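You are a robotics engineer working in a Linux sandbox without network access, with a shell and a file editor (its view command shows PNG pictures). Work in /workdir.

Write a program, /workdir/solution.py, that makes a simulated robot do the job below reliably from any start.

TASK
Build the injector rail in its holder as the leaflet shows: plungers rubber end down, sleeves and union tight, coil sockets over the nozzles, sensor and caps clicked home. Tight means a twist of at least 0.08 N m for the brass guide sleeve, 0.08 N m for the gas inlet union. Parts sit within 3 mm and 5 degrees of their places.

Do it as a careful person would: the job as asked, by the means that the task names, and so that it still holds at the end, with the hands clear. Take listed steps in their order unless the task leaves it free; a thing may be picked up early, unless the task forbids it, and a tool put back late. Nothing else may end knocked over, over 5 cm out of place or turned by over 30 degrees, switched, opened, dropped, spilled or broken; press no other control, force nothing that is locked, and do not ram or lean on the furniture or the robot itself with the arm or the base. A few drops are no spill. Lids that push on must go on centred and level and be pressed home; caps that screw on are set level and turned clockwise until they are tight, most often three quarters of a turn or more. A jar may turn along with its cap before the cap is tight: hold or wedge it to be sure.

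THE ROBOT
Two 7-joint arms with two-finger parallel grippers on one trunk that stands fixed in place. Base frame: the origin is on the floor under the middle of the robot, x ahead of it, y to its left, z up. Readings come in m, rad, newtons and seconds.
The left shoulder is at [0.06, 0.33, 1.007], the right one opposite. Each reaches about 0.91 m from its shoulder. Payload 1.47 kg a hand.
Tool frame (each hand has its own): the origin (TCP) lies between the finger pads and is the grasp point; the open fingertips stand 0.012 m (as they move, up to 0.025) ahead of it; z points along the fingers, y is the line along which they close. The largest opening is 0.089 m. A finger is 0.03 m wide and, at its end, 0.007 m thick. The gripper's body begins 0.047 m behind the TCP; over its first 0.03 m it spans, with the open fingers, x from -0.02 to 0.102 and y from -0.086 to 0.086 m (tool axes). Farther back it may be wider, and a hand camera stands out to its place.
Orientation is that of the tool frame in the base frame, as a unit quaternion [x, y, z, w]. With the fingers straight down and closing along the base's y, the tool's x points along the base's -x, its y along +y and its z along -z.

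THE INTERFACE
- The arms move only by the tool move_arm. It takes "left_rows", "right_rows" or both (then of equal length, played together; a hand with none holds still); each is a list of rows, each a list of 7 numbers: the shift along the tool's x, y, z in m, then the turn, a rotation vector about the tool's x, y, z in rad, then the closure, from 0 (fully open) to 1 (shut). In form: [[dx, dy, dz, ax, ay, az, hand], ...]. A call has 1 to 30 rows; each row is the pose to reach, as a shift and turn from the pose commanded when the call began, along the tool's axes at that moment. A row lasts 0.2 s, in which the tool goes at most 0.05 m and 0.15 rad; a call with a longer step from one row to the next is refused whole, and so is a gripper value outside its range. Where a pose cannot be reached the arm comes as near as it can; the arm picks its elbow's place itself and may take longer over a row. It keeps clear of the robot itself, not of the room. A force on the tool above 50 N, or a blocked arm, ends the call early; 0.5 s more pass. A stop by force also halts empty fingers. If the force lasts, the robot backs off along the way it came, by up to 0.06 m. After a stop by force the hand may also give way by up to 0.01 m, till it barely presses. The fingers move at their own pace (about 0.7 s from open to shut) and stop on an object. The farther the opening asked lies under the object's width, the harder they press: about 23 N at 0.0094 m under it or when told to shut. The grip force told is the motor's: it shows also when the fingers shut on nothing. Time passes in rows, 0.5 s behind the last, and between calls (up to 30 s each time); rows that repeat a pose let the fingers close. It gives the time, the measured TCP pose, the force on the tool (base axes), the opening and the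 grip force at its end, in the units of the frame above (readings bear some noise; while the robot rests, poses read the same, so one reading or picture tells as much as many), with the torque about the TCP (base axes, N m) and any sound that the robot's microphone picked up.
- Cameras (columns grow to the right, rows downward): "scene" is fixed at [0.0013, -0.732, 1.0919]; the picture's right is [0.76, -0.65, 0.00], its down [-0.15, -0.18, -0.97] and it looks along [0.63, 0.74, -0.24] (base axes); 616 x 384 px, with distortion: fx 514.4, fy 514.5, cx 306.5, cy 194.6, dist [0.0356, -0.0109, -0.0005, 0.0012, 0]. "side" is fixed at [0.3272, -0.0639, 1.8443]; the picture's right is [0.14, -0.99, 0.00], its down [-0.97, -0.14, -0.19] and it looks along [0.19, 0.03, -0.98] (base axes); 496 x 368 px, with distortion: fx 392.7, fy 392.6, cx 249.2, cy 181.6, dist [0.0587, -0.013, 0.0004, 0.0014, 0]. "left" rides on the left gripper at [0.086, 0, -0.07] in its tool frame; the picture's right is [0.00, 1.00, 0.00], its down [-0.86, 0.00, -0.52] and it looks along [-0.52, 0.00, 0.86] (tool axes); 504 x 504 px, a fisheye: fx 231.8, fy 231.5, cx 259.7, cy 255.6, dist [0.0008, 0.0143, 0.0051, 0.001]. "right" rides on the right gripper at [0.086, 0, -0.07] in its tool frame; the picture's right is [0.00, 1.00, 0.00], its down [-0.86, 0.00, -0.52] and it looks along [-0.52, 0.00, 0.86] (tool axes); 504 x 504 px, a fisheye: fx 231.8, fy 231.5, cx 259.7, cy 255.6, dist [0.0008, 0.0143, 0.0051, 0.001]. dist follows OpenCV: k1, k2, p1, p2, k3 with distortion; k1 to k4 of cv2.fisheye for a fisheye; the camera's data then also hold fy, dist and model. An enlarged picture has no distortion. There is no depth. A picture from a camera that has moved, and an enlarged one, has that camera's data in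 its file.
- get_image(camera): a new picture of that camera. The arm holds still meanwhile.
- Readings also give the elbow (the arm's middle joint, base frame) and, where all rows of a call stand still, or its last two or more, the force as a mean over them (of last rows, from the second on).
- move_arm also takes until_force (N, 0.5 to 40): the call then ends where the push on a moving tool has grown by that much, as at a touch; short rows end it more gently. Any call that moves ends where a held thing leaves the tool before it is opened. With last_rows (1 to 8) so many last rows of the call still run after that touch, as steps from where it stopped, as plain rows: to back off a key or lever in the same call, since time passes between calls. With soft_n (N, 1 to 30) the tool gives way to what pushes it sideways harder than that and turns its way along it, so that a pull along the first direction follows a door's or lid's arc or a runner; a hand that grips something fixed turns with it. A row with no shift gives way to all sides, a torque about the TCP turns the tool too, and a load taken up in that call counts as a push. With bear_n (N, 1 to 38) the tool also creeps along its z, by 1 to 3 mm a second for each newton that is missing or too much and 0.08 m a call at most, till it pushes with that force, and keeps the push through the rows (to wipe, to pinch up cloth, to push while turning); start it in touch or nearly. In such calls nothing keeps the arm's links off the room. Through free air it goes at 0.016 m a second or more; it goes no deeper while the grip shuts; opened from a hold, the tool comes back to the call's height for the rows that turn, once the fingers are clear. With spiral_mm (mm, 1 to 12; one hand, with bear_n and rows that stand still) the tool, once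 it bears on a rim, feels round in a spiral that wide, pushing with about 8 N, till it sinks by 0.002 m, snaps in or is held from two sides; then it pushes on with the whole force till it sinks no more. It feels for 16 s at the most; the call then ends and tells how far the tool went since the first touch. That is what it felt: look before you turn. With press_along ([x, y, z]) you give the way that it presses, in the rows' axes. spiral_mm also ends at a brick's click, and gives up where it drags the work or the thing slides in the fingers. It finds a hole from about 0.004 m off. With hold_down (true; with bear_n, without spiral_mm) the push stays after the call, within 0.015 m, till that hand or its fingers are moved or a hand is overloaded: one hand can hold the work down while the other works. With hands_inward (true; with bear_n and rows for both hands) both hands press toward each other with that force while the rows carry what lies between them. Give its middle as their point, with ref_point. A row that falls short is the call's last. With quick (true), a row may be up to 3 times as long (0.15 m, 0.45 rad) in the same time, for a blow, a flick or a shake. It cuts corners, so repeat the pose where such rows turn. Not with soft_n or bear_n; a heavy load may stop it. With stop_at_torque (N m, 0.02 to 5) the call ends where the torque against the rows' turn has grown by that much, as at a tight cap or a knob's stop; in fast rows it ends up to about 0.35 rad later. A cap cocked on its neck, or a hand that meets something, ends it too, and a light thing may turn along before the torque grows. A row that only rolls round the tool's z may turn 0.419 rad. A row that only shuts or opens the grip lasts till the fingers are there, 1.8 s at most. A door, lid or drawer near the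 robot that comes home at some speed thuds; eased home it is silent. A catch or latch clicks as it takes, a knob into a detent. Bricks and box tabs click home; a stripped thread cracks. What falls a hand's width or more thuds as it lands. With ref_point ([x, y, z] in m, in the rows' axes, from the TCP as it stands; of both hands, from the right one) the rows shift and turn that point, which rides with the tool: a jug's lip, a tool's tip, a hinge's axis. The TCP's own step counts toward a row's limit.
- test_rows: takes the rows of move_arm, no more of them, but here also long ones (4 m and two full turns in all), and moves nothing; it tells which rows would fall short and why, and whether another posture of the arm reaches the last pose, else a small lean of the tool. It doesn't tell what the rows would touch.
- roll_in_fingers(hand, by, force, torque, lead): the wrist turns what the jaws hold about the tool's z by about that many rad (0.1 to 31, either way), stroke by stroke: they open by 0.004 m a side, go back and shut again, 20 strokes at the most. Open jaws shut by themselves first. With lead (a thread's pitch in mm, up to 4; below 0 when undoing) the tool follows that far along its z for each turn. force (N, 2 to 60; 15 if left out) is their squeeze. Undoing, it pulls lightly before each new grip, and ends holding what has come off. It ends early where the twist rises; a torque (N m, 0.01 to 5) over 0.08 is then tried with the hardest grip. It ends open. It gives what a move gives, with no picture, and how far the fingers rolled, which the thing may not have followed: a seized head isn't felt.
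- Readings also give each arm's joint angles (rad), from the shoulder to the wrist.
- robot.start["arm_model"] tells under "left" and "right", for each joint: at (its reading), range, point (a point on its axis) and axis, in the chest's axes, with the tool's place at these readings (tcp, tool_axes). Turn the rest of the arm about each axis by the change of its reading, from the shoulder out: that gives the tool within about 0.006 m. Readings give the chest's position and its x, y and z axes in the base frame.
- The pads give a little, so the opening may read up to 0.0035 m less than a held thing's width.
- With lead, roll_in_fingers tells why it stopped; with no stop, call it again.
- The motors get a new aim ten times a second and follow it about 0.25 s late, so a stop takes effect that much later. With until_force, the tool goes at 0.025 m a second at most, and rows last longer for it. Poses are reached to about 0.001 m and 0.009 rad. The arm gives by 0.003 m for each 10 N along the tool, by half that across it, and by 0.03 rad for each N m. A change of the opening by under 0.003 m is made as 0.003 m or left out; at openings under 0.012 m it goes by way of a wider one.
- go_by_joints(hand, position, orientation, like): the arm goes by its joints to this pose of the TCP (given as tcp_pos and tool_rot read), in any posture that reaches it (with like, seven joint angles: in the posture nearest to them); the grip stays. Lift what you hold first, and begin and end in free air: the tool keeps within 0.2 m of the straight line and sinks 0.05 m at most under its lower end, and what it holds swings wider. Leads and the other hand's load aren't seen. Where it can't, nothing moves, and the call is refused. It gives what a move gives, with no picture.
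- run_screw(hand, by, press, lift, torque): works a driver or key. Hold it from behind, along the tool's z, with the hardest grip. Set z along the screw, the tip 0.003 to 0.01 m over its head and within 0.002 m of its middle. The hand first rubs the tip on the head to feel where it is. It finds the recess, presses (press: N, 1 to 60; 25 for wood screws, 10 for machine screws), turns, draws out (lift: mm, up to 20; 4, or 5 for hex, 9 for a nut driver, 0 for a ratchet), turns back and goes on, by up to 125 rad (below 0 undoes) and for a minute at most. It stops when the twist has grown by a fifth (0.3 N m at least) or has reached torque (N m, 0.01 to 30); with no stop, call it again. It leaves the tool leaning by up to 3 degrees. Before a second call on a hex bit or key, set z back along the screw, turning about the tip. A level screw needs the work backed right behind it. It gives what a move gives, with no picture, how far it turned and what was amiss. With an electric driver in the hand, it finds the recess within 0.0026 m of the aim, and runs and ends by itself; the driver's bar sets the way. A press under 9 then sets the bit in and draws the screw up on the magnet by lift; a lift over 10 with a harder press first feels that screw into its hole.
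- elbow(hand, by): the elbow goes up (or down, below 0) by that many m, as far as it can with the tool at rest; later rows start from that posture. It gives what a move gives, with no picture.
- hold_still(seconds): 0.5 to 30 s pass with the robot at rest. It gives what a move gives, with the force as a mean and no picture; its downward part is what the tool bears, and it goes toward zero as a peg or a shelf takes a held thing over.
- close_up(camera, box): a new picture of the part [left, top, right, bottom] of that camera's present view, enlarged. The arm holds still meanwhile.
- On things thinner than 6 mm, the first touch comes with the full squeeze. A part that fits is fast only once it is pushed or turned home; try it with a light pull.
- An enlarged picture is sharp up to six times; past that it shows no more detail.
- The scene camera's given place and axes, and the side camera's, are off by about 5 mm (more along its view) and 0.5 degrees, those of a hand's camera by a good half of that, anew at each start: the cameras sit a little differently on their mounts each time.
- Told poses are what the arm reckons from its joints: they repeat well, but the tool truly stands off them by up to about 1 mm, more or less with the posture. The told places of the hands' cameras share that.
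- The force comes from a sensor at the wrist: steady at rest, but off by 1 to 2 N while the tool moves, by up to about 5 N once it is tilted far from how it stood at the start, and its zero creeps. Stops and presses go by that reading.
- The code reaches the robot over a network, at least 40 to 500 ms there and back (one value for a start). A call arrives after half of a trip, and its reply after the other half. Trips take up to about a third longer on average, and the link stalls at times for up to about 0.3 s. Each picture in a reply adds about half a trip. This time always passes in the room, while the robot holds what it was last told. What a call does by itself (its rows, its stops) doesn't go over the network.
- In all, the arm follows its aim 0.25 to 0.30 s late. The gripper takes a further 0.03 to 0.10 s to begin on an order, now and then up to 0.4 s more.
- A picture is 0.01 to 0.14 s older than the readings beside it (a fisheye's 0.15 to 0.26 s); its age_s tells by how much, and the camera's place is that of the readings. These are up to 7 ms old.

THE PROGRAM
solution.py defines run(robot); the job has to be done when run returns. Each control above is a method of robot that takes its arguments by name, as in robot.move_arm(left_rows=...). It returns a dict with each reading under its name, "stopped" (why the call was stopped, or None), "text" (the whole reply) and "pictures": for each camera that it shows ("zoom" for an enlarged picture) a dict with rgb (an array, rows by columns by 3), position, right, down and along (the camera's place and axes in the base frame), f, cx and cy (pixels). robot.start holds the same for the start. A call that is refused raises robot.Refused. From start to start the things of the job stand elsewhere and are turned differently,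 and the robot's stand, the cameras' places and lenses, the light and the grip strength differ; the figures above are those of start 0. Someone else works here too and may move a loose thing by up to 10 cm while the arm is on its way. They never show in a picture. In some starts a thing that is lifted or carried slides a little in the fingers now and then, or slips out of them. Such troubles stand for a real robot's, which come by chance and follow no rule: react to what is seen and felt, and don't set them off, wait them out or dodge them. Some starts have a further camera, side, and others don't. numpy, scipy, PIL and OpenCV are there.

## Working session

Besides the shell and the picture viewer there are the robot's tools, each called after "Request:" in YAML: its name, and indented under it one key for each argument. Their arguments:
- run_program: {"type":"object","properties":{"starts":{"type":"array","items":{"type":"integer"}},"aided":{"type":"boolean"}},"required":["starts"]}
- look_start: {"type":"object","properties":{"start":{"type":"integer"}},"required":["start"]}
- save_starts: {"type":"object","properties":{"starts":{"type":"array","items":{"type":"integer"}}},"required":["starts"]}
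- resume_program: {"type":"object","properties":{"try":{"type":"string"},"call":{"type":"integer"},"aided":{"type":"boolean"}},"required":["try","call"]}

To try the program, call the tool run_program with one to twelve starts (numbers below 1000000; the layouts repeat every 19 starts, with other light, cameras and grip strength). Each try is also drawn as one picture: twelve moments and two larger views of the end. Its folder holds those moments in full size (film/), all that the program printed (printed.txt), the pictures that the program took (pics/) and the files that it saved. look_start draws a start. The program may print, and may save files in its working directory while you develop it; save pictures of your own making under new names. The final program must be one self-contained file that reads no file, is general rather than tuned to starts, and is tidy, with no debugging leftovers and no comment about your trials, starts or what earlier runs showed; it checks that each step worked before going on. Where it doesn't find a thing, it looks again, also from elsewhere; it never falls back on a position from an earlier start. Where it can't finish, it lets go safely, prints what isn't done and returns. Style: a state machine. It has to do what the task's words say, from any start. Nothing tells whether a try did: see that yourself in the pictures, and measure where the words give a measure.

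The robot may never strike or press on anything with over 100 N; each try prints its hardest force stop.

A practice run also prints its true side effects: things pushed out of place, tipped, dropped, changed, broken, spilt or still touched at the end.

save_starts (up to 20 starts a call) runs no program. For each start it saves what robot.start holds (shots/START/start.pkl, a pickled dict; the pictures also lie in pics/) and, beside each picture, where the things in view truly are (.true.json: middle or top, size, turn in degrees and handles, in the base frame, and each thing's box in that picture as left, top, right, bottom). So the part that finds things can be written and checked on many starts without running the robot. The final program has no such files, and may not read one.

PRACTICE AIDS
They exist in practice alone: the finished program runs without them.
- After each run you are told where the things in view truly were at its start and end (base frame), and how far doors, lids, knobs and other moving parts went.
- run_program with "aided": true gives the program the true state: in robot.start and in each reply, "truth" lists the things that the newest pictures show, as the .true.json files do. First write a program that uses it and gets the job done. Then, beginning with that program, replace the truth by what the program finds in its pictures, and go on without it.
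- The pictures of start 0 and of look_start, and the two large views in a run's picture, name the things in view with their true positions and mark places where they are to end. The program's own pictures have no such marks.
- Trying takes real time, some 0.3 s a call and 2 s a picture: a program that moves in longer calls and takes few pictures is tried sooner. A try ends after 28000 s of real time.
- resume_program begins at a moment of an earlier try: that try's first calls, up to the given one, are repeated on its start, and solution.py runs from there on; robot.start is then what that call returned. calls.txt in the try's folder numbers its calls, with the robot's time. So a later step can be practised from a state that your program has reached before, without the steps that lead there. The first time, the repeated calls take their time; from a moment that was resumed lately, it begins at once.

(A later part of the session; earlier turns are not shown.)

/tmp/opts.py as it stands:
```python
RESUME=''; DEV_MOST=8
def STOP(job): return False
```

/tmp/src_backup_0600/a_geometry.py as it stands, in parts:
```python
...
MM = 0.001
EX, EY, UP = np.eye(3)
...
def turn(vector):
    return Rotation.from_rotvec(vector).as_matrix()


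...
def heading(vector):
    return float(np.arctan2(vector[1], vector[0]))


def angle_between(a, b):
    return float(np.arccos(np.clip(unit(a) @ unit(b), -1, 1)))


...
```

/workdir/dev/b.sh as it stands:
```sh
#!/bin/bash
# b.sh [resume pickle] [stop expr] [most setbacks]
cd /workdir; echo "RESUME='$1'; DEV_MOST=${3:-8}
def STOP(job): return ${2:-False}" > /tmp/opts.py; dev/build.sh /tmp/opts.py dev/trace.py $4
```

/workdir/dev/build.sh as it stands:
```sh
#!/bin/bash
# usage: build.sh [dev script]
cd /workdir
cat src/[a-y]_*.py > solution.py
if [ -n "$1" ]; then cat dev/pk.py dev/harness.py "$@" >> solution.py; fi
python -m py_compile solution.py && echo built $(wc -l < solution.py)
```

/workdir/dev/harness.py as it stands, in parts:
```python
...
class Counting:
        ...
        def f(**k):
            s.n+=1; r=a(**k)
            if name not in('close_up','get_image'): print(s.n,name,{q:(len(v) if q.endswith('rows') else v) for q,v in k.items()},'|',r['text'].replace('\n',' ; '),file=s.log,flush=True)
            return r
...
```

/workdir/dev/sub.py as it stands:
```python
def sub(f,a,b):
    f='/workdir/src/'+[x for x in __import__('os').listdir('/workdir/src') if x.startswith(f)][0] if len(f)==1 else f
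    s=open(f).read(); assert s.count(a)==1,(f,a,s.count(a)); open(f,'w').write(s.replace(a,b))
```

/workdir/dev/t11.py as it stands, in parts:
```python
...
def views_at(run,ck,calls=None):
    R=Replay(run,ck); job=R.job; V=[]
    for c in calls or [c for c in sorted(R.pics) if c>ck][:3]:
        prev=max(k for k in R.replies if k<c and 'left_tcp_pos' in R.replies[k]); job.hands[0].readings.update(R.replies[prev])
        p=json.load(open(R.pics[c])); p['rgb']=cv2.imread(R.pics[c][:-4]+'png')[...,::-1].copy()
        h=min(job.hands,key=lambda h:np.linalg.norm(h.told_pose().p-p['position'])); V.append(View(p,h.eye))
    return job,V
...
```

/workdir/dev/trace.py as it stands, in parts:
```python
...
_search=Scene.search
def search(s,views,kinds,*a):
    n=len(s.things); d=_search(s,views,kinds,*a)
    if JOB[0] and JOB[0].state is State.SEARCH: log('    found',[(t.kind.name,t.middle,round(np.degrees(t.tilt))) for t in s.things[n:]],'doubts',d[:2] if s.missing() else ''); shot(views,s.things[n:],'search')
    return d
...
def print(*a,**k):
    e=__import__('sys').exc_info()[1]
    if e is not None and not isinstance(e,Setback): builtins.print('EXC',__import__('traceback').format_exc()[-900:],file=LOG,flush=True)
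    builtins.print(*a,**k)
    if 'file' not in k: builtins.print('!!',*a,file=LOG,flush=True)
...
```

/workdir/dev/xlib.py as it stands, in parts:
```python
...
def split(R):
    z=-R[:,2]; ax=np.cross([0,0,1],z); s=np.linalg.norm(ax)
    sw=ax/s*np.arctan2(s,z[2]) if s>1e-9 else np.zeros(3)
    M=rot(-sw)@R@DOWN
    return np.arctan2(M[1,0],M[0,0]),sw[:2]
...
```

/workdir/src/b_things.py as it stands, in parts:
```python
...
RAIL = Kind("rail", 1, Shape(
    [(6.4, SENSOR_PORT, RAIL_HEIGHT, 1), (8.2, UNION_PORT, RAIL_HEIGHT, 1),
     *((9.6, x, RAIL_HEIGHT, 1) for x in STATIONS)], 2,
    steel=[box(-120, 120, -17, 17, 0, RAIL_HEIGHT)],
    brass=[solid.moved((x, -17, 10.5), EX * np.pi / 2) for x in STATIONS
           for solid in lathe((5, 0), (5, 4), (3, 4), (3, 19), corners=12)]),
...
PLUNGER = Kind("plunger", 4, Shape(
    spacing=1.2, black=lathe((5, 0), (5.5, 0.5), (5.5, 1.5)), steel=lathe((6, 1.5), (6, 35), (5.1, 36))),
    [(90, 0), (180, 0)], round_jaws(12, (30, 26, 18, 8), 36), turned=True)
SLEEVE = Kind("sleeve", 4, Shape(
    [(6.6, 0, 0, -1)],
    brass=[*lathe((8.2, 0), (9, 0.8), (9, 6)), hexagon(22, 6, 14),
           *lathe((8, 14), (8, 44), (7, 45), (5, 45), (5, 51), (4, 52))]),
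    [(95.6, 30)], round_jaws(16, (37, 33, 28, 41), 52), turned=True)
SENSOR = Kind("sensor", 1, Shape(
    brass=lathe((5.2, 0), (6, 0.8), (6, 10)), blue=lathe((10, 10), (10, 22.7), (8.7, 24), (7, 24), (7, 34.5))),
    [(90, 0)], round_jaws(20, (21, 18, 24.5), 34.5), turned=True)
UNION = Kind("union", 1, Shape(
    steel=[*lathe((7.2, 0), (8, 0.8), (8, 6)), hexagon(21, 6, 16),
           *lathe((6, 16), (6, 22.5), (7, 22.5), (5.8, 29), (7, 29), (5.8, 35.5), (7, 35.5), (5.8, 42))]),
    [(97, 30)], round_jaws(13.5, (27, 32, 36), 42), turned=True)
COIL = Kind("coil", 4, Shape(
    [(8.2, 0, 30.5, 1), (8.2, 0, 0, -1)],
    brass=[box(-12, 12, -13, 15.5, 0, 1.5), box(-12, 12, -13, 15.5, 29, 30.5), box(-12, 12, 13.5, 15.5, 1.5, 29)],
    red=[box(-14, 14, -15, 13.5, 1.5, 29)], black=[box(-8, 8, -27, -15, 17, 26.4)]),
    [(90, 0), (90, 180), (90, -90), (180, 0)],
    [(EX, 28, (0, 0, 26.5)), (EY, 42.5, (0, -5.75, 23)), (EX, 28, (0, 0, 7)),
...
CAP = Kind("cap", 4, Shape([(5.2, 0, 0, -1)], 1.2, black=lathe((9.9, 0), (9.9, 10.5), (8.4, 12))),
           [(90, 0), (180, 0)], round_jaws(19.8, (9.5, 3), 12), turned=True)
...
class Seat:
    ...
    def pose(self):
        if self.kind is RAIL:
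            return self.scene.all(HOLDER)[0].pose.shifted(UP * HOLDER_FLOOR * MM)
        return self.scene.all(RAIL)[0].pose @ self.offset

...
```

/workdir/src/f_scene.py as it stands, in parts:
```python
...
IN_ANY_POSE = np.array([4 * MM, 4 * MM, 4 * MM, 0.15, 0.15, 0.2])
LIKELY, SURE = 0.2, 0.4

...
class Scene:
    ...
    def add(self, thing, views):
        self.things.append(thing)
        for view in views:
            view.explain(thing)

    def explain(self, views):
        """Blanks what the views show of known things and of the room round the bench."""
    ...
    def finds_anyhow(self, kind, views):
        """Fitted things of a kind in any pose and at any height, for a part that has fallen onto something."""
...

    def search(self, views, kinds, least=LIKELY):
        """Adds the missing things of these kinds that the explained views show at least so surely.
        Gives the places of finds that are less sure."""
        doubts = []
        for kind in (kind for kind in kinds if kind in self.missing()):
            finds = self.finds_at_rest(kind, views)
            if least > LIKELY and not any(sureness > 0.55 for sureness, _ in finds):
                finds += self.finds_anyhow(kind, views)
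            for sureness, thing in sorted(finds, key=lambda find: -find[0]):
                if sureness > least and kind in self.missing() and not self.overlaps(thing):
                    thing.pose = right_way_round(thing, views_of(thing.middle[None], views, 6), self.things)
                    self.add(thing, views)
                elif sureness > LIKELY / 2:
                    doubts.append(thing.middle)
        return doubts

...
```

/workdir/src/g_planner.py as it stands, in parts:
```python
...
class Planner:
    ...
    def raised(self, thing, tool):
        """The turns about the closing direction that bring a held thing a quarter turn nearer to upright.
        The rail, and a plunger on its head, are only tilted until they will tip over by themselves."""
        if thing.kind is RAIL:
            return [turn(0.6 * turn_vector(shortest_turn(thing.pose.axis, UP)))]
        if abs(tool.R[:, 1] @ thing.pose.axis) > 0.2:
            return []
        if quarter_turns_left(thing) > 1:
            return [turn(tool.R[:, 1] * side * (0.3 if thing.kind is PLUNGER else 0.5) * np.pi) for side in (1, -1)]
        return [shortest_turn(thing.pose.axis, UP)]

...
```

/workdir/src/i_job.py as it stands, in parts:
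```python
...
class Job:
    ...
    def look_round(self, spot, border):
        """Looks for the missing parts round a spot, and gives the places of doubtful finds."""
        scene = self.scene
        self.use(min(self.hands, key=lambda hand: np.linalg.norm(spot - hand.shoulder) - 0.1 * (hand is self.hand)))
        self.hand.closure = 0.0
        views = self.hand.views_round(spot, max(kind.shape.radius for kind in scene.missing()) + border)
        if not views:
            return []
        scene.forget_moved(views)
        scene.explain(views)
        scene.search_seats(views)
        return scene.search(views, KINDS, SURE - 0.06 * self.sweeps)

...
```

```bash
cd /workdir && cat > /tmp/q.py <<'E'
exec(open('/workdir/dev/t11.py').read().split("if __name__")[0])
job,V=views_at('028_start16',1110); S=job.scene; S.explain(V); b=max(S.finds_anyhow(COIL,V),key=lambda f:f[0])[1]; print(b.pose.R[2],b.bottom/MM,np.degrees(b.tilt))
for sp in(90,-90): print(sp,(turn(EY*np.radians(54))@turn(UP*np.radians(sp)))[2])
from scipy.spatial import ConvexHull
for k in (COIL,SENSOR,UNION,SLEEVE,RAIL):
    C=k.shape.corners; H=ConvexHull(C); out=set()
    for simplex,eq in zip(H.simplices,H.equations):
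        n=eq[:3]; p=k.shape.middle-(eq[:3]@k.shape.middle+eq[3])*n; T=C[simplex]
        w=np.linalg.lstsq(np.vstack([T.T,np.ones(3)]),np.r_[p,1],rcond=None)[0]
        if w.min()>-1e-3: out.add((round(np.degrees(angle_between(-n,UP)),1),None if k.turned else round(np.degrees(np.pi-heading(-n)))))
    print(k.name,sorted(out,key=lambda o:o[0]))
E
python /tmp/q.py
```

```text
[-0.01  0.82  0.57] -0.16581492124478034 55.46099151986398
90 [-0.    0.81  0.59]
-90 [-0.   -0.81  0.59]
coil [(np.float64(0.0), 180), (np.float64(52.3), 90), (np.float64(90.0), 270), (np.float64(90.0), 360), (np.float64(90.0), 180), (np.float64(180.0), 180)]
sensor [(np.float64(0.0), None), (np.float64(90.0), None), (np.float64(180.0), None)]
union [(np.float64(0.0), None), (np.float64(100.1), None), (np.float64(180.0), None)]
sleeve [(np.float64(0.0), None), (np.float64(95.6), None), (np.float64(180.0), None)]
rail [(np.float64(0.0), 180), (np.float64(90.0), 180), (np.float64(90.0), 270), (np.float64(90.0), 360), (np.float64(180.0), 180)]
```

```bash
cd /workdir && python - <<'E'
exec(open('dev/sub.py').read())
sub('b','[(90, 0), (90, 180), (90, -90), (180, 0)],','[(90, 0), (90, 180), (90, -90), (54.5, 90), (180, 0)],')
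sub('f','LIKELY, SURE = 0.2, 0.4','DOUBTFUL, LIKELY, SURE = 0.1, 0.2, 0.33')
sub('f','def search(self, views, kinds, least=LIKELY):','def search(self, views, kinds, least=LIKELY, anyhow=False):')
sub('f','if least > LIKELY and not any','if anyhow and not any')
sub('f','elif sureness > LIKELY / 2:','elif sureness > DOUBTFUL:')
sub('i','SURE - 0.06 * self.sweeps)','SURE - 0.04 * self.sweeps, anyhow=True)')
sub('g','(0.3 if thing.kind is PLUNGER else 0.5)','(0.5 if thing.kind in (CAP, COIL) else 0.3)')
sub('g','The rail, and a plunger on its head, are','The rail, and a slim part on its head, are')
E
sed -i 's/def search(s,views,kinds,\*a):/def search(s,views,kinds,*a,**k):/; s/d=_search(s,views,kinds,\*a)/d=_search(s,views,kinds,*a,**k)/' dev/trace.py
(timeout 560 python dev/t4.py "range(0,19,2)" > /tmp/a.txt 2>&1 & timeout 560 python dev/t4.py "range(1,19,2)" > /tmp/b.txt 2>&1; wait); cat /tmp/a.txt /tmp/b.txt | cut -c1-170
```

```text
0 t 26 [] [] tilts clutter 1
2 t 26 [] [] tilts clutter 1
4 t 24 [] [('cap', array([ 0.77, -0.05,  0.01]), 3.6, 0)] tilts clutter 0
6 t 29 [] [] tilts clutter 1
8 t 29 [] [('coil', array([ 0.74, -0.02,  0.02]), 2.6, 0)] tilts clutter 0
10 t 35 [] [('plunger', array([0.66, 0.24, 0.01]), 1.7, 91)] tilts plu90 clutter 1
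12 t 25 [] [] tilts clutter 1
14 t 28 [] [] tilts clutter 1
16 t 25 [] [('plunger', array([0.82, 0.29, 0.01]), 1.1, 91), ('plunger', array([0.68, 0.12, 0.01]), 1.0, -89), ('sleeve', array([ 0.67, -0.45,  0.01]), 1.6, -5)] tilts pl
18 t 25 [] [] tilts clutter 1
1 t 26 [] [] tilts clutter 1
3 t 26 [] [('sleeve', array([ 0.77, -0.02,  0.01]), 2.7, 1)] tilts clutter 1
5 t 27 [] [('plunger', array([0.83, 0.42, 0.02]), 2.5, 0)] tilts clutter 1
7 t 26 [] [] tilts clutter 1
9 t 28 [] [('plunger', array([0.65, 0.22, 0.01]), 1.0, 90)] tilts plu90 clutter 1
11 t 26 [] [] tilts clutter 1
13 t 25 [] [] tilts clutter 1
15 t 25 [] [] tilts clutter 1
17 t 27 [] [] tilts clutter 1
```

```bash
cd /workdir && (timeout 500 python dev/t10.py "[14,30,38,116]+list(range(200,260,2))" > /tmp/a.txt 2>&1 & timeout 500 python dev/t10.py "[11,47,191]+list(range(201,260,2))" > /tmp/b.txt 2>&1; wait); cat /tmp/a.txt /tmp/b.txt | grep -c ^ok; cat /tmp/a.txt /tmp/b.txt | grep -E "FAIL|tilt 180|tilt 5|Error" | cut -c1-200
```

```text
67
ok   14 L14 plunger [0.52 0.38 0.02] tilt 180 hd -153 reach 0.53 gap 32 block t3  l(1,45) r(0,-25) l(0,0)
ok   30 L11 plunger [0.82 0.35 0.02] tilt 180 hd 143 reach 0.80 gap 24 leaflet t1  l(1,45) r(0,-35) l(0,0)
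ok   38 L0 plunger [0.68 0.24 0.02] tilt 180 hd -134 reach 0.68 gap 31 block t1  l(1,45) r(0,-35) l(0,0)
ok   116 L2 plunger [0.53 0.07 0.02] tilt 180 hd -144 reach 0.59 gap 17 rail t2  l(1,45) l(0,-35) l(0,0)
ok   204 L14 coil [0.68 0.22 0.02] tilt 54 hd 72 reach 0.67 gap 21 leaflet t0  l(0,40) l(0,0)
ok   208 L18 cap [ 0.58 -0.06  0.01] tilt 180 hd -74 reach 0.64 gap 15 holder t1  l(1,70) l(0,65) r(0,0)
ok   210 L1 plunger [0.72 0.25 0.02] tilt 180 hd -155 reach 0.71 gap 15 block t1  l(2,45) r(0,-35) r(0,0)
ok   216 L7 cap [0.7  0.47 0.01] tilt 180 hd -10 reach 0.70 gap 89 block t1  l(1,70) r(0,65) l(0,0)
ok   220 L11 coil [0.59 0.09 0.01] tilt 180 hd 112 reach 0.63 gap 32 plunger t1  l(2,-40) l(0,-40) l(0,0)
ok   226 L17 cap [ 0.54 -0.03  0.01] tilt 180 hd -156 reach 0.62 gap 3 rail t1  l(1,65) r(0,65) r(0,0)
ok   232 L4 coil [0.72 0.25 0.02] tilt 54 hd 99 reach 0.71 gap 60 cap t0  l(0,45) r(0,0)
ok   238 L10 coil [0.7  0.04 0.01] tilt 180 hd -117 reach 0.75 gap 10 holder t3  l(0,10) l(0,50) l(0,45) l(0,0)
ok   242 L14 coil [0.39 0.29 0.01] tilt 180 hd -129 reach 0.41 gap 51 sensor t1  l(0,-25) r(0,45) l(0,0)
ok   11 L11 plunger [0.68 0.38 0.02] tilt 180 hd 100 reach 0.67 gap 20 block t1  l(1,45) r(0,-35) l(0,0)
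ok   47 L9 plunger [0.58 0.17 0.02] tilt 180 hd 115 reach 0.60 gap 19 holder t1  l(1,45) r(0,-35) l(0,0)
ok   191 L1 plunger [0.6  0.17 0.02] tilt 180 hd -111 reach 0.62 gap 39 block t1  l(1,45) r(0,-35) l(0,0)
ok   211 L2 plunger [0.52 0.35 0.02] tilt 180 hd 38 reach 0.52 gap 28 block t2  l(1,45) r(0,-30) l(0,0)
ok   213 L4 plunger [0.53 0.28 0.02] tilt 180 hd 95 reach 0.54 gap 15 block t1  l(2,-40) l(0,-35) r(0,0)
ok   217 L8 coil [0.75 0.03 0.02] tilt 54 hd -32 reach 0.79 gap 26 cap t3  l(0,20) l(0,45) r(0,0)
ok   231 L3 plunger [0.6  0.31 0.02] tilt 180 hd 153 reach 0.60 gap 33 coil t1  l(1,45) r(0,-35) l(0,0)
ok   243 L15 cap [0.54 0.01 0.01] tilt 180 hd 118 reach 0.64 gap 2 holder t15  l(1,-10) r(1,70) r(0,70) r(0,0)
ok   249 L2 coil [0.64 0.08 0.02] tilt 54 hd -111 reach 0.68 gap 5 holder t5  l(3,0) l(0,-40) l(0,0)
ok   251 L4 plunger [0.53 0.27 0.02] tilt 180 hd 90 reach 0.54 gap 20 block t1  l(1,45) r(0,-35) r(0,0)
ok   257 L10 coil [0.37 0.01 0.01] tilt 180 hd 124 reach 0.51 gap 108 sleeve t1  l(0,-35) l(0,-40) l(0,0)
```

```bash
cd /workdir && dev/b.sh "" "job.sweeps>0" 14
```

```text
built 2263
```

Request:
run_program:
  starts: [24,27,30,34,35,36,37,28,32,33,20,23]

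```text
start 24: the program ran to its end; ended at 1469 s after 661 calls; force stops 0; side effects: none; picture: runs/030_start24/film.png
truly, at the start (base frame, m): injector rail middle [0.478, 0.039, 0.755], turned -150.0 degrees; injector plunger middle [0.834, 0.419, 0.758], turned 150.0 degrees; injector coil middle [0.529, 0.322, 0.755], turned -126.0 degrees; injector plunger middle [0.719, 0.346, 0.768], turned -76.0 degrees; injector coil middle [0.526, 0.255, 0.755], turned -51.0 degrees; injector plunger middle [0.728, 0.311, 0.768], turned -76.0 degrees; injector coil middle [0.492, -0.35, 0.755], turned -96.0 degrees; injector plunger middle [0.737, 0.276, 0.768], turned -76.0 degrees; injector coil middle [0.617, -0.331, 0.755], turned -128.0 degrees; brass guide sleeve middle [0.516, -0.131, 0.75], turned 45.0 degrees; coil retaining cap middle [0.626, 0.371, 0.746], turned 77.0 degrees; brass guide sleeve middle [0.726, 0.07, 0.75], turned -52.0 degrees; coil retaining cap middle [0.568, 0.151, 0.746], turned -17.0 degrees; brass guide sleeve middle [0.68, -0.204, 0.75], turned 94.0 degrees; coil retaining cap middle [0.789, -0.191, 0.746], turned -113.0 degrees; brass guide sleeve middle [0.411, -0.128, 0.75], turned 91.0 degrees
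truly, at the end (base frame, m): injector rail middle [0.626, 0.099, 0.763], turned -90.0 degrees; injector plunger middle [0.635, 0.036, 0.78], turned -94.0 degrees; injector coil middle [0.629, 0.163, 0.802], turned -92.0 degrees; injector plunger middle [0.635, 0.079, 0.78], turned -82.0 degrees; injector coil middle [0.629, 0.037, 0.802], turned -91.0 degrees; injector plunger middle [0.635, 0.12, 0.78], turned -74.0 degrees; injector coil middle [0.629, 0.12, 0.802], turned -90.0 degrees; injector plunger middle [0.635, 0.163, 0.78], turned -80.0 degrees; injector coil middle [0.629, 0.079, 0.802], turned -91.0 degrees; brass guide sleeve middle [0.635, 0.162, 0.799], turned -135.0 degrees; coil retaining cap middle [0.635, 0.12, 0.824], turned 75.0 degrees; brass guide sleeve middle [0.635, 0.078, 0.799], turned 61.0 degrees; coil retaining cap middle [0.635, 0.036, 0.824], turned -33.0 degrees; brass guide sleeve middle [0.635, 0.12, 0.799], turned -60.0 degrees; coil retaining cap middle [0.635, 0.078, 0.824], turned -112.0 degrees; brass guide sleeve middle [0.635, 0.036, 0.799], turned -61.0 degrees
align: the coil C does not come to rest over its seat
The injector rail is built.
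real 1035 s, cpu 101 s

start 27: the program ran to its end; ended at 1541 s after 663 calls; force stops 0; side effects: none; picture: runs/030_start27/film.png
truly, at the start (base frame, m): injector rail middle [0.549, -0.178, 0.755], turned -89.0 degrees; injector plunger middle [0.693, 0.251, 0.768], turned -107.0 degrees; injector coil middle [0.48, 0.114, 0.755], turned -48.0 degrees; injector plunger middle [0.682, 0.216, 0.768], turned -107.0 degrees; injector coil middle [0.493, 0.045, 0.755], turned 91.0 degrees; injector plunger middle [0.672, 0.182, 0.768], turned -107.0 degrees; injector coil middle [0.503, -0.418, 0.755], turned 171.0 degrees; injector plunger middle [0.49, -0.054, 0.758], turned -132.0 degrees; injector coil middle [0.745, -0.023, 0.755], turned 161.0 degrees; brass guide sleeve middle [0.723, -0.188, 0.75], turned -20.0 degrees; coil retaining cap middle [0.74, 0.093, 0.746], turned 23.0 degrees; brass guide sleeve middle [0.521, -0.341, 0.75], turned -150.0 degrees; coil retaining cap middle [0.437, 0.029, 0.746], turned 148.0 degrees; brass guide sleeve middle [0.71, -0.308, 0.75], turned -42.0 degrees; coil retaining cap middle [0.478, -0.281, 0.746], turned -166.0 degrees; brass guide sleeve middle [0.391, -0.447, 0.75], turned 178.0 degrees
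truly, at the end (base frame, m): injector rail middle [0.625, -0.1, 0.763], turned -90.0 degrees; injector plunger middle [0.635, -0.121, 0.78], turned -106.0 degrees; injector coil middle [0.629, -0.12, 0.802], turned -90.0 degrees; injector plunger middle [0.635, -0.079, 0.78], turned -115.0 degrees; injector coil middle [0.629, -0.037, 0.802], turned -89.0 degrees; injector plunger middle [0.635, -0.037, 0.78], turned -100.0 degrees; injector coil middle [0.629, -0.162, 0.802], turned -90.0 degrees; injector plunger middle [0.635, -0.163, 0.78], turned -138.0 degrees; injector coil middle [0.629, -0.078, 0.802], turned -90.0 degrees; brass guide sleeve middle [0.635, -0.163, 0.799], turned 150.0 degrees; coil retaining cap middle [0.635, -0.037, 0.824], turned -7.0 degrees; brass guide sleeve middle [0.635, -0.037, 0.799], turned 61.0 degrees; coil retaining cap middle [0.635, -0.079, 0.824], turned 146.0 degrees; brass guide sleeve middle [0.635, -0.121, 0.799], turned 154.0 degrees; coil retaining cap middle [0.635, -0.121, 0.824], turned -168.0 degrees; brass guide sleeve middle [0.635, -0.079, 0.799], turned 60.0 degrees
approach: a sleeve is not where it was
The injector rail is built.
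real 1088 s, cpu 109 s

start 30: the program ran to its end; ended at 971 s after 421 calls; force stops 0; side effects: none; picture: runs/030_start30/film.png
truly, at the start (base frame, m): injector rail middle [0.531, 0.066, 0.755], turned 39.0 degrees; injector plunger middle [0.708, 0.524, 0.758], turned 133.0 degrees; injector coil middle [0.607, 0.406, 0.755], turned 73.0 degrees; injector plunger middle [0.735, 0.38, 0.768], turned -90.0 degrees; injector coil middle [0.594, 0.316, 0.755], turned -111.0 degrees; injector plunger middle [0.675, 0.347, 0.758], turned -139.0 degrees; injector coil middle [0.675, -0.104, 0.755], turned 42.0 degrees; injector plunger middle [0.494, 0.243, 0.758], turned 140.0 degrees; injector coil middle [0.768, -0.236, 0.755], turned -171.0 degrees; brass guide sleeve middle [0.653, -0.289, 0.75], turned 127.0 degrees; coil retaining cap middle [0.823, 0.476, 0.746], turned 130.0 degrees; brass guide sleeve middle [0.585, -0.185, 0.75], turned -145.0 degrees; coil retaining cap middle [0.622, 0.218, 0.746], turned 165.0 degrees; brass guide sleeve middle [0.449, -0.287, 0.75], turned -61.0 degrees; coil retaining cap middle [0.714, -0.229, 0.746], turned 116.0 degrees; brass guide sleeve middle [0.784, -0.075, 0.75], turned -128.0 degrees
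truly, at the end (base frame, m): injector rail middle [0.675, 0.1, 0.763], turned -90.0 degrees; injector plunger middle [0.685, 0.037, 0.78], turned 134.0 degrees; injector coil middle [0.607, 0.406, 0.755], turned 73.0 degrees; injector plunger middle [0.685, 0.079, 0.78], turned -100.0 degrees; injector coil middle [0.594, 0.316, 0.755], turned -111.0 degrees; injector plunger middle [0.685, 0.121, 0.78], turned -132.0 degrees; injector coil middle [0.675, -0.104, 0.755], turned 42.0 degrees; injector plunger middle [0.685, 0.163, 0.78], turned 149.0 degrees; injector coil middle [0.768, -0.236, 0.755], turned -171.0 degrees; brass guide sleeve middle [0.685, 0.079, 0.799], turned -52.0 degrees; coil retaining cap middle [0.559, 0.141, 0.746], turned 130.0 degrees; brass guide sleeve middle [0.685, 0.037, 0.799], turned 45.0 degrees; coil retaining cap middle [0.622, 0.218, 0.746], turned 165.0 degrees; brass guide sleeve middle [0.685, 0.121, 0.799], turned 122.0 degrees; coil retaining cap middle [0.714, -0.229, 0.746], turned 116.0 degrees; brass guide sleeve middle [0.685, 0.163, 0.799], turned 112.0 degrees
approach: a sleeve is not where it was
approach: a sensor is not where it was
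There is no way to bring a union to its seat.
Not done: union, coil A, coil B, coil C, coil D, cap A, cap B, cap C, cap D
real 724 s, cpu 69 s

start 34: the program ran to its end; ended at 1524 s after 668 calls; force stops 0; side effects: none; picture: runs/030_start34/film.png
truly, at the start (base frame, m): injector rail middle [0.415, 0.0, 0.755], turned 125.0 degrees; injector plunger middle [0.635, 0.316, 0.768], turned -90.0 degrees; injector coil middle [0.381, 0.265, 0.755], turned 146.0 degrees; injector plunger middle [0.635, 0.28, 0.768], turned -90.0 degrees; injector coil middle [0.677, 0.082, 0.755], turned 103.0 degrees; injector plunger middle [0.68, 0.176, 0.758], turned -56.0 degrees; injector coil middle [0.534, -0.324, 0.755], turned 61.0 degrees; injector plunger middle [0.497, 0.195, 0.758], turned 141.0 degrees; injector coil middle [0.694, -0.028, 0.755], turned 158.0 degrees; brass guide sleeve middle [0.663, -0.208, 0.75], turned 107.0 degrees; coil retaining cap middle [0.54, 0.436, 0.746], turned 100.0 degrees; brass guide sleeve middle [0.72, -0.34, 0.75], turned 36.0 degrees; coil retaining cap middle [0.417, 0.187, 0.746], turned -44.0 degrees; brass guide sleeve middle [0.405, -0.244, 0.75], turned -148.0 degrees; coil retaining cap middle [0.43, -0.384, 0.746], turned 31.0 degrees; brass guide sleeve middle [0.614, -0.31, 0.75], turned -87.0 degrees
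truly, at the end (base frame, m): injector rail middle [0.575, 0.0, 0.763], turned -90.0 degrees; injector plunger middle [0.585, -0.063, 0.78], turned -94.0 degrees; injector coil middle [0.579, -0.021, 0.802], turned -90.0 degrees; injector plunger middle [0.585, -0.021, 0.78], turned -97.0 degrees; injector coil middle [0.579, -0.063, 0.802], turned -90.0 degrees; injector plunger middle [0.585, 0.063, 0.78], turned -57.0 degrees; injector coil middle [0.579, 0.021, 0.802], turned -90.0 degrees; injector plunger middle [0.585, 0.021, 0.78], turned 146.0 degrees; injector coil middle [0.579, 0.063, 0.802], turned -90.0 degrees; brass guide sleeve middle [0.585, 0.063, 0.799], turned -104.0 degrees; coil retaining cap middle [0.585, -0.021, 0.824], turned 97.0 degrees; brass guide sleeve middle [0.585, -0.021, 0.799], turned 120.0 degrees; coil retaining cap middle [0.585, 0.021, 0.824], turned -44.0 degrees; brass guide sleeve middle [0.585, 0.021, 0.799], turned 34.0 degrees; coil retaining cap middle [0.585, -0.063, 0.824], turned 31.0 degrees; brass guide sleeve middle [0.585, -0.063, 0.799], turned 138.0 degrees
verify: the rail is not home
put_down: a sleeve slipped out of the fingers
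approach: a sleeve is not where it was
The injector rail is built.
real 1036 s, cpu 102 s

start 35: the program ran to its end; ended at 1494 s after 705 calls; force stops 0; side effects: none; picture: runs/030_start35/film.png
truly, at the start (base frame, m): injector rail middle [0.526, -0.059, 0.755], turned -138.0 degrees; injector plunger middle [0.82, 0.286, 0.746], turned -85.0 degrees; injector coil middle [0.58, 0.327, 0.755], turned -69.0 degrees; injector plunger middle [0.761, 0.209, 0.768], turned -91.0 degrees; injector coil middle [0.537, 0.129, 0.755], turned 127.0 degrees; injector plunger middle [0.76, 0.173, 0.768], turned -91.0 degrees; injector coil middle [0.76, -0.119, 0.755], turned 161.0 degrees; injector plunger middle [0.682, 0.118, 0.746], turned -170.0 degrees; injector coil middle [0.533, -0.382, 0.755], turned -54.0 degrees; brass guide sleeve middle [0.854, -0.376, 0.75], turned -175.0 degrees; coil retaining cap middle [0.661, 0.192, 0.746], turned -3.0 degrees; brass guide sleeve middle [0.791, -0.249, 0.75], turned 73.0 degrees; coil retaining cap middle [0.705, 0.15, 0.746], turned -82.0 degrees; brass guide sleeve middle [0.711, -0.283, 0.75], turned -101.0 degrees; coil retaining cap middle [0.576, -0.447, 0.746], turned 51.0 degrees; brass guide sleeve middle [0.672, -0.45, 0.75], turned -139.0 degrees
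truly, at the end (base frame, m): injector rail middle [0.676, -0.05, 0.763], turned -90.0 degrees; injector plunger middle [0.685, -0.028, 0.78], turned -114.0 degrees; injector coil middle [0.679, 0.013, 0.802], turned -88.0 degrees; injector plunger middle [0.685, 0.014, 0.78], turned -87.0 degrees; injector coil middle [0.679, -0.07, 0.802], turned -91.0 degrees; injector plunger middle [0.685, -0.071, 0.78], turned -149.0 degrees; injector coil middle [0.679, -0.029, 0.802], turned -89.0 degrees; injector plunger middle [0.685, -0.113, 0.78], turned 177.0 degrees; injector coil middle [0.679, -0.112, 0.802], turned -91.0 degrees; brass guide sleeve middle [0.685, -0.071, 0.799], turned -59.0 degrees; coil retaining cap middle [0.685, -0.029, 0.824], turned -2.0 degrees; brass guide sleeve middle [0.685, 0.013, 0.799], turned -45.0 degrees; coil retaining cap middle [0.685, 0.013, 0.824], turned -79.0 degrees; brass guide sleeve middle [0.685, -0.113, 0.799], turned 75.0 degrees; coil retaining cap middle [0.685, -0.071, 0.824], turned 53.0 degrees; brass guide sleeve middle [0.685, -0.029, 0.799], turned 106.0 degrees
approach: a coil is not where it was
The injector rail is built.
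real 1058 s, cpu 102 s

start 36: the program ran to its end; ended at 1306 s after 577 calls; force stops 0; side effects: none; picture: runs/030_start36/film.png
truly, at the start (base frame, m): injector rail middle [0.484, 0.052, 0.755], turned 91.0 degrees; injector plunger middle [0.694, 0.331, 0.768], turned -58.0 degrees; injector coil middle [0.533, 0.284, 0.755], turned 170.0 degrees; injector plunger middle [0.713, 0.3, 0.768], turned -58.0 degrees; injector coil middle [0.682, 0.091, 0.755], turned -87.0 degrees; injector plunger middle [0.732, 0.27, 0.768], turned -58.0 degrees; injector coil middle [0.67, 0.023, 0.755], turned 46.0 degrees; injector plunger middle [0.751, 0.239, 0.768], turned -58.0 degrees; injector coil middle [0.338, -0.106, 0.755], turned -95.0 degrees; brass guide sleeve middle [0.671, -0.091, 0.75], turned 33.0 degrees; coil retaining cap middle [0.549, 0.417, 0.746], turned -2.0 degrees; brass guide sleeve middle [0.552, -0.407, 0.75], turned -119.0 degrees; coil retaining cap middle [0.341, 0.029, 0.746], turned -34.0 degrees; brass guide sleeve middle [0.683, -0.319, 0.75], turned -4.0 degrees; coil retaining cap middle [0.69, -0.212, 0.746], turned 164.0 degrees; brass guide sleeve middle [0.496, -0.226, 0.75], turned 172.0 degrees
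truly, at the end (base frame, m): injector rail middle [0.575, 0.0, 0.763], turned -90.0 degrees; injector plunger middle [0.585, -0.064, 0.78], turned -59.0 degrees; injector coil middle [0.579, 0.063, 0.802], turned -90.0 degrees; injector plunger middle [0.585, -0.021, 0.78], turned -59.0 degrees; injector coil middle [0.579, -0.022, 0.802], turned -90.0 degrees; injector plunger middle [0.585, 0.02, 0.78], turned -56.0 degrees; injector coil middle [0.579, -0.064, 0.802], turned -90.0 degrees; injector plunger middle [0.585, 0.063, 0.78], turned -58.0 degrees; injector coil middle [0.579, 0.021, 0.802], turned -89.0 degrees; brass guide sleeve middle [0.585, -0.021, 0.799], turned -60.0 degrees; coil retaining cap middle [0.585, -0.021, 0.824], turned 0.0 degrees; brass guide sleeve middle [0.585, -0.063, 0.799], turned -28.0 degrees; coil retaining cap middle [0.585, 0.021, 0.824], turned -34.0 degrees; brass guide sleeve middle [0.585, 0.021, 0.799], turned -145.0 degrees; coil retaining cap middle [0.585, -0.063, 0.824], turned 166.0 degrees; brass guide sleeve middle [0.585, 0.063, 0.799], turned 45.0 degrees
The injector rail is built.
real 963 s, cpu 100 s

start 37: the program ran to its end; ended at 807 s after 454 calls; force stops 0; side effects: none; picture: runs/030_start37/film.png
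truly, at the start (base frame, m): injector rail middle [0.403, -0.028, 0.755], turned -99.0 degrees; injector plunger middle [0.531, 0.327, 0.758], turned -95.0 degrees; injector coil middle [0.602, 0.3, 0.755], turned 151.0 degrees; injector plunger middle [0.76, 0.313, 0.768], turned -95.0 degrees; injector coil middle [0.549, 0.159, 0.755], turned -161.0 degrees; injector plunger middle [0.756, 0.277, 0.768], turned -95.0 degrees; injector coil middle [0.542, -0.335, 0.755], turned 14.0 degrees; injector plunger middle [0.677, 0.232, 0.758], turned -128.0 degrees; injector coil middle [0.564, -0.182, 0.755], turned -46.0 degrees; brass guide sleeve middle [0.564, -0.113, 0.75], turned -77.0 degrees; coil retaining cap middle [0.614, 0.362, 0.746], turned 105.0 degrees; brass guide sleeve middle [0.729, 0.132, 0.75], turned 46.0 degrees; coil retaining cap middle [0.542, 0.078, 0.746], turned -92.0 degrees; brass guide sleeve middle [0.572, -0.42, 0.75], turned 8.0 degrees; coil retaining cap middle [0.482, -0.109, 0.746], turned -96.0 degrees; brass guide sleeve middle [0.739, 0.015, 0.75], turned -61.0 degrees
truly, at the end (base frame, m): injector rail middle [0.625, 0.05, 0.763], turned -90.0 degrees; injector plunger middle [0.635, -0.013, 0.78], turned -98.0 degrees; injector coil middle [0.602, 0.3, 0.755], turned 151.0 degrees; injector plunger middle [0.635, 0.028, 0.78], turned -92.0 degrees; injector coil middle [0.549, 0.159, 0.755], turned -161.0 degrees; injector plunger middle [0.635, 0.071, 0.78], turned -103.0 degrees; injector coil middle [0.542, -0.335, 0.755], turned 14.0 degrees; injector plunger middle [0.635, 0.112, 0.78], turned -123.0 degrees; injector coil middle [0.564, -0.182, 0.755], turned -46.0 degrees; brass guide sleeve middle [0.564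, -0.113, 0.75], turned -77.0 degrees; coil retaining cap middle [0.614, 0.362, 0.746], turned 105.0 degrees; brass guide sleeve middle [0.729, 0.132, 0.75], turned 46.0 degrees; coil retaining cap middle [0.542, 0.078, 0.746], turned -92.0 degrees; brass guide sleeve middle [0.572, -0.42, 0.75], turned 8.0 degrees; coil retaining cap middle [0.482, -0.109, 0.746], turned -96.0 degrees; brass guide sleeve middle [0.739, 0.015, 0.75], turned -61.0 degrees
grasp: a sleeve has moved
grasp: a sleeve has moved
grasp: a sleeve has moved
grasp: a sleeve has moved
grasp: a sleeve has moved
grasp: a sleeve has moved
grasp: a sleeve has moved
grasp: a sleeve has moved
grasp: a sleeve has moved
grasp: a sleeve has moved
grasp: a sleeve has moved
grasp: a sleeve has moved
grasp: a sleeve has moved
grasp: a sleeve has moved
grasp: a sleeve has moved
dev stop
real 648 s, cpu 92 s

start 28: the program ran to its end; ended at 1646 s after 628 calls; force stops 0; side effects: none; picture: runs/030_start28/film.png
truly, at the start (base frame, m): injector rail middle [0.482, 0.125, 0.755], turned 11.0 degrees; injector plunger middle [0.725, 0.381, 0.768], turned -92.0 degrees; injector coil middle [0.558, 0.494, 0.755], turned 94.0 degrees; injector plunger middle [0.724, 0.345, 0.768], turned -92.0 degrees; injector coil middle [0.725, 0.156, 0.755], turned 106.0 degrees; injector plunger middle [0.723, 0.309, 0.768], turned -92.0 degrees; injector coil middle [0.717, -0.084, 0.755], turned -117.0 degrees; injector plunger middle [0.647, 0.221, 0.746], turned -9.0 degrees; injector coil middle [0.696, -0.199, 0.755], turned 1.0 degrees; brass guide sleeve middle [0.586, -0.314, 0.75], turned -53.0 degrees; coil retaining cap middle [0.567, 0.366, 0.746], turned 152.0 degrees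; brass guide sleeve middle [0.51, -0.178, 0.75], turned -46.0 degrees; coil retaining cap middle [0.711, 0.032, 0.746], turned -171.0 degrees; brass guide sleeve middle [0.515, -0.281, 0.75], turned 21.0 degrees; coil retaining cap middle [0.509, -0.11, 0.746], turned -109.0 degrees; brass guide sleeve middle [0.504, -0.02, 0.75], turned -142.0 degrees
truly, at the end (base frame, m): injector rail middle [0.626, 0.05, 0.763], turned -90.0 degrees; injector plunger middle [0.635, 0.028, 0.78], turned -96.0 degrees; injector coil middle [0.629, 0.07, 0.802], turned -89.0 degrees; injector plunger middle [0.635, 0.07, 0.78], turned -85.0 degrees; injector coil middle [0.629, 0.029, 0.802], turned -90.0 degrees; injector plunger middle [0.635, 0.113, 0.78], turned -78.0 degrees; injector coil middle [0.629, 0.112, 0.802], turned -90.0 degrees; injector plunger middle [0.635, -0.014, 0.78], turned 66.0 degrees; injector coil middle [0.629, -0.014, 0.802], turned -91.0 degrees; brass guide sleeve middle [0.635, 0.071, 0.799], turned 120.0 degrees; coil retaining cap middle [0.635, 0.029, 0.824], turned 155.0 degrees; brass guide sleeve middle [0.635, -0.013, 0.799], turned 136.0 degrees; coil retaining cap middle [0.635, 0.113, 0.824], turned -174.0 degrees; brass guide sleeve middle [0.635, 0.029, 0.799], turned 105.0 degrees; coil retaining cap middle [0.635, 0.071, 0.824], turned -106.0 degrees; brass guide sleeve middle [0.635, 0.113, 0.799], turned 46.0 degrees
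approach: a sensor is not where it was
approach: a coil is not where it was
The injector rail is built.
real 1132 s, cpu 127 s

start 32: the program ran to its end; ended at 1448 s after 601 calls; force stops 0; side effects: none; picture: runs/030_start32/film.png
truly, at the start (base frame, m): injector rail middle [0.484, 0.031, 0.755], turned 134.0 degrees; injector plunger middle [0.668, 0.422, 0.758], turned -104.0 degrees; injector coil middle [0.713, 0.268, 0.755], turned -98.0 degrees; injector plunger middle [0.614, 0.273, 0.768], turned -71.0 degrees; injector coil middle [0.737, 0.107, 0.755], turned -167.0 degrees; injector plunger middle [0.626, 0.239, 0.768], turned -71.0 degrees; injector coil middle [0.521, -0.12, 0.755], turned -134.0 degrees; injector plunger middle [0.665, 0.16, 0.758], turned 5.0 degrees; injector coil middle [0.769, -0.05, 0.755], turned -59.0 degrees; brass guide sleeve middle [0.433, -0.11, 0.75], turned -172.0 degrees; coil retaining cap middle [0.627, 0.403, 0.746], turned 97.0 degrees; brass guide sleeve middle [0.66, -0.223, 0.75], turned -26.0 degrees; coil retaining cap middle [0.72, 0.019, 0.746], turned 90.0 degrees; brass guide sleeve middle [0.445, -0.294, 0.75], turned -166.0 degrees; coil retaining cap middle [0.71, -0.384, 0.746], turned 43.0 degrees; brass guide sleeve middle [0.498, -0.199, 0.75], turned 134.0 degrees
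truly, at the end (base frame, m): injector rail middle [0.625, 0.0, 0.763], turned -90.0 degrees; injector plunger middle [0.635, -0.063, 0.78], turned -110.0 degrees; injector coil middle [0.629, 0.022, 0.802], turned -91.0 degrees; injector plunger middle [0.635, -0.021, 0.78], turned -73.0 degrees; injector coil middle [0.629, 0.063, 0.802], turned -90.0 degrees; injector plunger middle [0.635, 0.021, 0.78], turned -78.0 degrees; injector coil middle [0.629, -0.063, 0.802], turned -89.0 degrees; injector plunger middle [0.635, 0.063, 0.78], turned -1.0 degrees; injector coil middle [0.628, -0.021, 0.802], turned -90.0 degrees; brass guide sleeve middle [0.635, 0.063, 0.799], turned 45.0 degrees; coil retaining cap middle [0.635, 0.063, 0.824], turned 95.0 degrees; brass guide sleeve middle [0.635, -0.063, 0.799], turned 131.0 degrees; coil retaining cap middle [0.635, 0.021, 0.824], turned 153.0 degrees; brass guide sleeve middle [0.635, 0.021, 0.799], turned 46.0 degrees; coil retaining cap middle [0.635, -0.021, 0.824], turned 44.0 degrees; brass guide sleeve middle [0.635, -0.021, 0.799], turned -44.0 degrees
The injector rail is built.
real 1003 s, cpu 93 s

start 33: the program ran to its end; ended at 1506 s after 702 calls; force stops 0; side effects: none; picture: runs/030_start33/film.png
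truly, at the start (base frame, m): injector rail middle [0.382, 0.153, 0.755], turned -34.0 degrees; injector plunger middle [0.361, 0.447, 0.758], turned -90.0 degrees; injector coil middle [0.418, 0.362, 0.755], turned -170.0 degrees; injector plunger middle [0.52, 0.364, 0.758], turned 129.0 degrees; injector coil middle [0.638, 0.226, 0.755], turned 180.0 degrees; injector plunger middle [0.611, 0.295, 0.758], turned -149.0 degrees; injector coil middle [0.312, -0.091, 0.755], turned -76.0 degrees; injector plunger middle [0.576, 0.192, 0.758], turned -31.0 degrees; injector coil middle [0.732, -0.207, 0.755], turned 53.0 degrees; brass guide sleeve middle [0.646, -0.001, 0.75], turned 117.0 degrees; coil retaining cap middle [0.444, 0.537, 0.746], turned -108.0 degrees; brass guide sleeve middle [0.636, -0.071, 0.75], turned -21.0 degrees; coil retaining cap middle [0.602, 0.111, 0.746], turned -170.0 degrees; brass guide sleeve middle [0.452, -0.074, 0.75], turned -147.0 degrees; coil retaining cap middle [0.428, -0.173, 0.746], turned -141.0 degrees; brass guide sleeve middle [0.539, -0.053, 0.75], turned -11.0 degrees
truly, at the end (base frame, m): injector rail middle [0.525, 0.15, 0.763], turned -90.0 degrees; injector plunger middle [0.535, 0.129, 0.78], turned -90.0 degrees; injector coil middle [0.529, 0.171, 0.802], turned -91.0 degrees; injector plunger middle [0.535, 0.087, 0.78], turned 119.0 degrees; injector coil middle [0.529, 0.213, 0.802], turned -91.0 degrees; injector plunger middle [0.535, 0.171, 0.78], turned -156.0 degrees; injector coil middle [0.529, 0.129, 0.802], turned -90.0 degrees; injector plunger middle [0.535, 0.213, 0.78], turned -36.0 degrees; injector coil middle [0.529, 0.087, 0.802], turned -90.0 degrees; brass guide sleeve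 middle [0.535, 0.129, 0.799], turned -31.0 degrees; coil retaining cap middle [0.535, 0.213, 0.824], turned -107.0 degrees; brass guide sleeve middle [0.535, 0.171, 0.799], turned -121.0 degrees; coil retaining cap middle [0.535, 0.087, 0.824], turned -167.0 degrees; brass guide sleeve middle [0.535, 0.213, 0.799], turned 45.0 degrees; coil retaining cap middle [0.535, 0.129, 0.824], turned -142.0 degrees; brass guide sleeve middle [0.535, 0.087, 0.799], turned -43.0 degrees
grasp: a plunger slipped out of the fingers
align: a coil slipped out of the fingers
The injector rail is built.
real 1151 s, cpu 148 s

start 20: the program ran to its end; ended at 1574 s after 703 calls; force stops 0; side effects: none; picture: runs/030_start20/film.png
truly, at the start (base frame, m): injector rail middle [0.483, 0.054, 0.755], turned -136.0 degrees; injector plunger middle [0.679, 0.3, 0.768], turned -93.0 degrees; injector coil middle [0.79, 0.309, 0.755], turned -52.0 degrees; injector plunger middle [0.678, 0.264, 0.768], turned -93.0 degrees; injector coil middle [0.73, 0.082, 0.755], turned 126.0 degrees; injector plunger middle [0.676, 0.228, 0.768], turned -93.0 degrees; injector coil middle [0.476, -0.284, 0.755], turned 75.0 degrees; injector plunger middle [0.62, 0.141, 0.758], turned 66.0 degrees; injector coil middle [0.425, -0.17, 0.755], turned -55.0 degrees; brass guide sleeve middle [0.655, -0.46, 0.75], turned 140.0 degrees; coil retaining cap middle [0.764, 0.219, 0.746], turned -11.0 degrees; brass guide sleeve middle [0.69, -0.196, 0.75], turned -50.0 degrees; coil retaining cap middle [0.524, -0.087, 0.746], turned 85.0 degrees; brass guide sleeve middle [0.672, -0.338, 0.75], turned 4.0 degrees; coil retaining cap middle [0.869, -0.32, 0.746], turned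 -122.0 degrees; brass guide sleeve middle [0.723, -0.071, 0.75], turned -28.0 degrees
truly, at the end (base frame, m): injector rail middle [0.625, -0.051, 0.763], turned -90.0 degrees; injector plunger middle [0.635, -0.114, 0.78], turned -92.0 degrees; injector coil middle [0.629, -0.072, 0.802], turned -90.0 degrees; injector plunger middle [0.635, -0.072, 0.78], turned -85.0 degrees; injector coil middle [0.629, 0.012, 0.802], turned -91.0 degrees; injector plunger middle [0.635, -0.03, 0.78], turned -82.0 degrees; injector coil middle [0.629, -0.029, 0.802], turned -91.0 degrees; injector plunger middle [0.635, 0.013, 0.78], turned 71.0 degrees; injector coil middle [0.629, -0.114, 0.802], turned -88.0 degrees; brass guide sleeve middle [0.635, 0.012, 0.799], turned -42.0 degrees; coil retaining cap middle [0.635, 0.012, 0.824], turned -8.0 degrees; brass guide sleeve middle [0.635, -0.114, 0.799], turned 134.0 degrees; coil retaining cap middle [0.635, -0.114, 0.824], turned 87.0 degrees; brass guide sleeve middle [0.635, -0.03, 0.799], turned -60.0 degrees; coil retaining cap middle [0.635, -0.072, 0.824], turned -179.0 degrees; brass guide sleeve middle [0.635, -0.072, 0.799], turned 151.0 degrees
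The injector rail is built.
real 1115 s, cpu 102 s

start 23: the program ran to its end; ended at 1709 s after 797 calls; force stops 0; side effects: none; picture: runs/030_start23/film.png
truly, at the start (base frame, m): injector rail middle [0.478, -0.075, 0.755], turned -46.0 degrees; injector plunger middle [0.597, 0.237, 0.768], turned -71.0 degrees; injector coil middle [0.726, 0.317, 0.755], turned -56.0 degrees; injector plunger middle [0.609, 0.203, 0.768], turned -71.0 degrees; injector coil middle [0.631, 0.014, 0.755], turned 73.0 degrees; injector plunger middle [0.621, 0.169, 0.768], turned -71.0 degrees; injector coil middle [0.767, -0.346, 0.755], turned 152.0 degrees; injector plunger middle [0.704, 0.09, 0.766], turned 13.0 degrees; injector coil middle [0.604, -0.375, 0.755], turned -88.0 degrees; brass guide sleeve middle [0.686, -0.28, 0.75], turned -145.0 degrees; coil retaining cap middle [0.669, 0.363, 0.746], turned -73.0 degrees; brass guide sleeve middle [0.766, -0.414, 0.75], turned 1.0 degrees; coil retaining cap middle [0.552, 0.081, 0.746], turned -1.0 degrees; brass guide sleeve middle [0.534, -0.24, 0.75], turned -106.0 degrees; coil retaining cap middle [0.766, -0.051, 0.746], turned 153.0 degrees; brass guide sleeve middle [0.544, -0.324, 0.75], turned -84.0 degrees
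truly, at the end (base frame, m): injector rail middle [0.675, -0.051, 0.763], turned -90.0 degrees; injector plunger middle [0.685, -0.029, 0.78], turned -68.0 degrees; injector coil middle [0.679, 0.012, 0.802], turned -90.0 degrees; injector plunger middle [0.685, -0.071, 0.78], turned -76.0 degrees; injector coil middle [0.679, -0.071, 0.802], turned -91.0 degrees; injector plunger middle [0.685, -0.114, 0.78], turned -56.0 degrees; injector coil middle [0.679, -0.03, 0.802], turned -90.0 degrees; injector plunger middle [0.685, 0.013, 0.78], turned 15.0 degrees; injector coil middle [0.679, -0.114, 0.802], turned -89.0 degrees; brass guide sleeve middle [0.685, 0.012, 0.799], turned 63.0 degrees; coil retaining cap middle [0.685, -0.03, 0.824], turned -71.0 degrees; brass guide sleeve middle [0.685, -0.03, 0.799], turned 119.0 degrees; coil retaining cap middle [0.685, 0.012, 0.824], turned 0.0 degrees; brass guide sleeve middle [0.685, -0.114, 0.799], turned 105.0 degrees; coil retaining cap middle [0.685, -0.072, 0.824], turned 64.0 degrees; brass guide sleeve middle [0.685, -0.072, 0.799], turned 91.0 degrees
grasp: a coil slipped out of the fingers
align: a coil slipped out of the fingers
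approach: a coil is not where it was
put_down: a cap slipped out of the fingers
The injector rail is built.
real 1224 s, cpu 203 s
```

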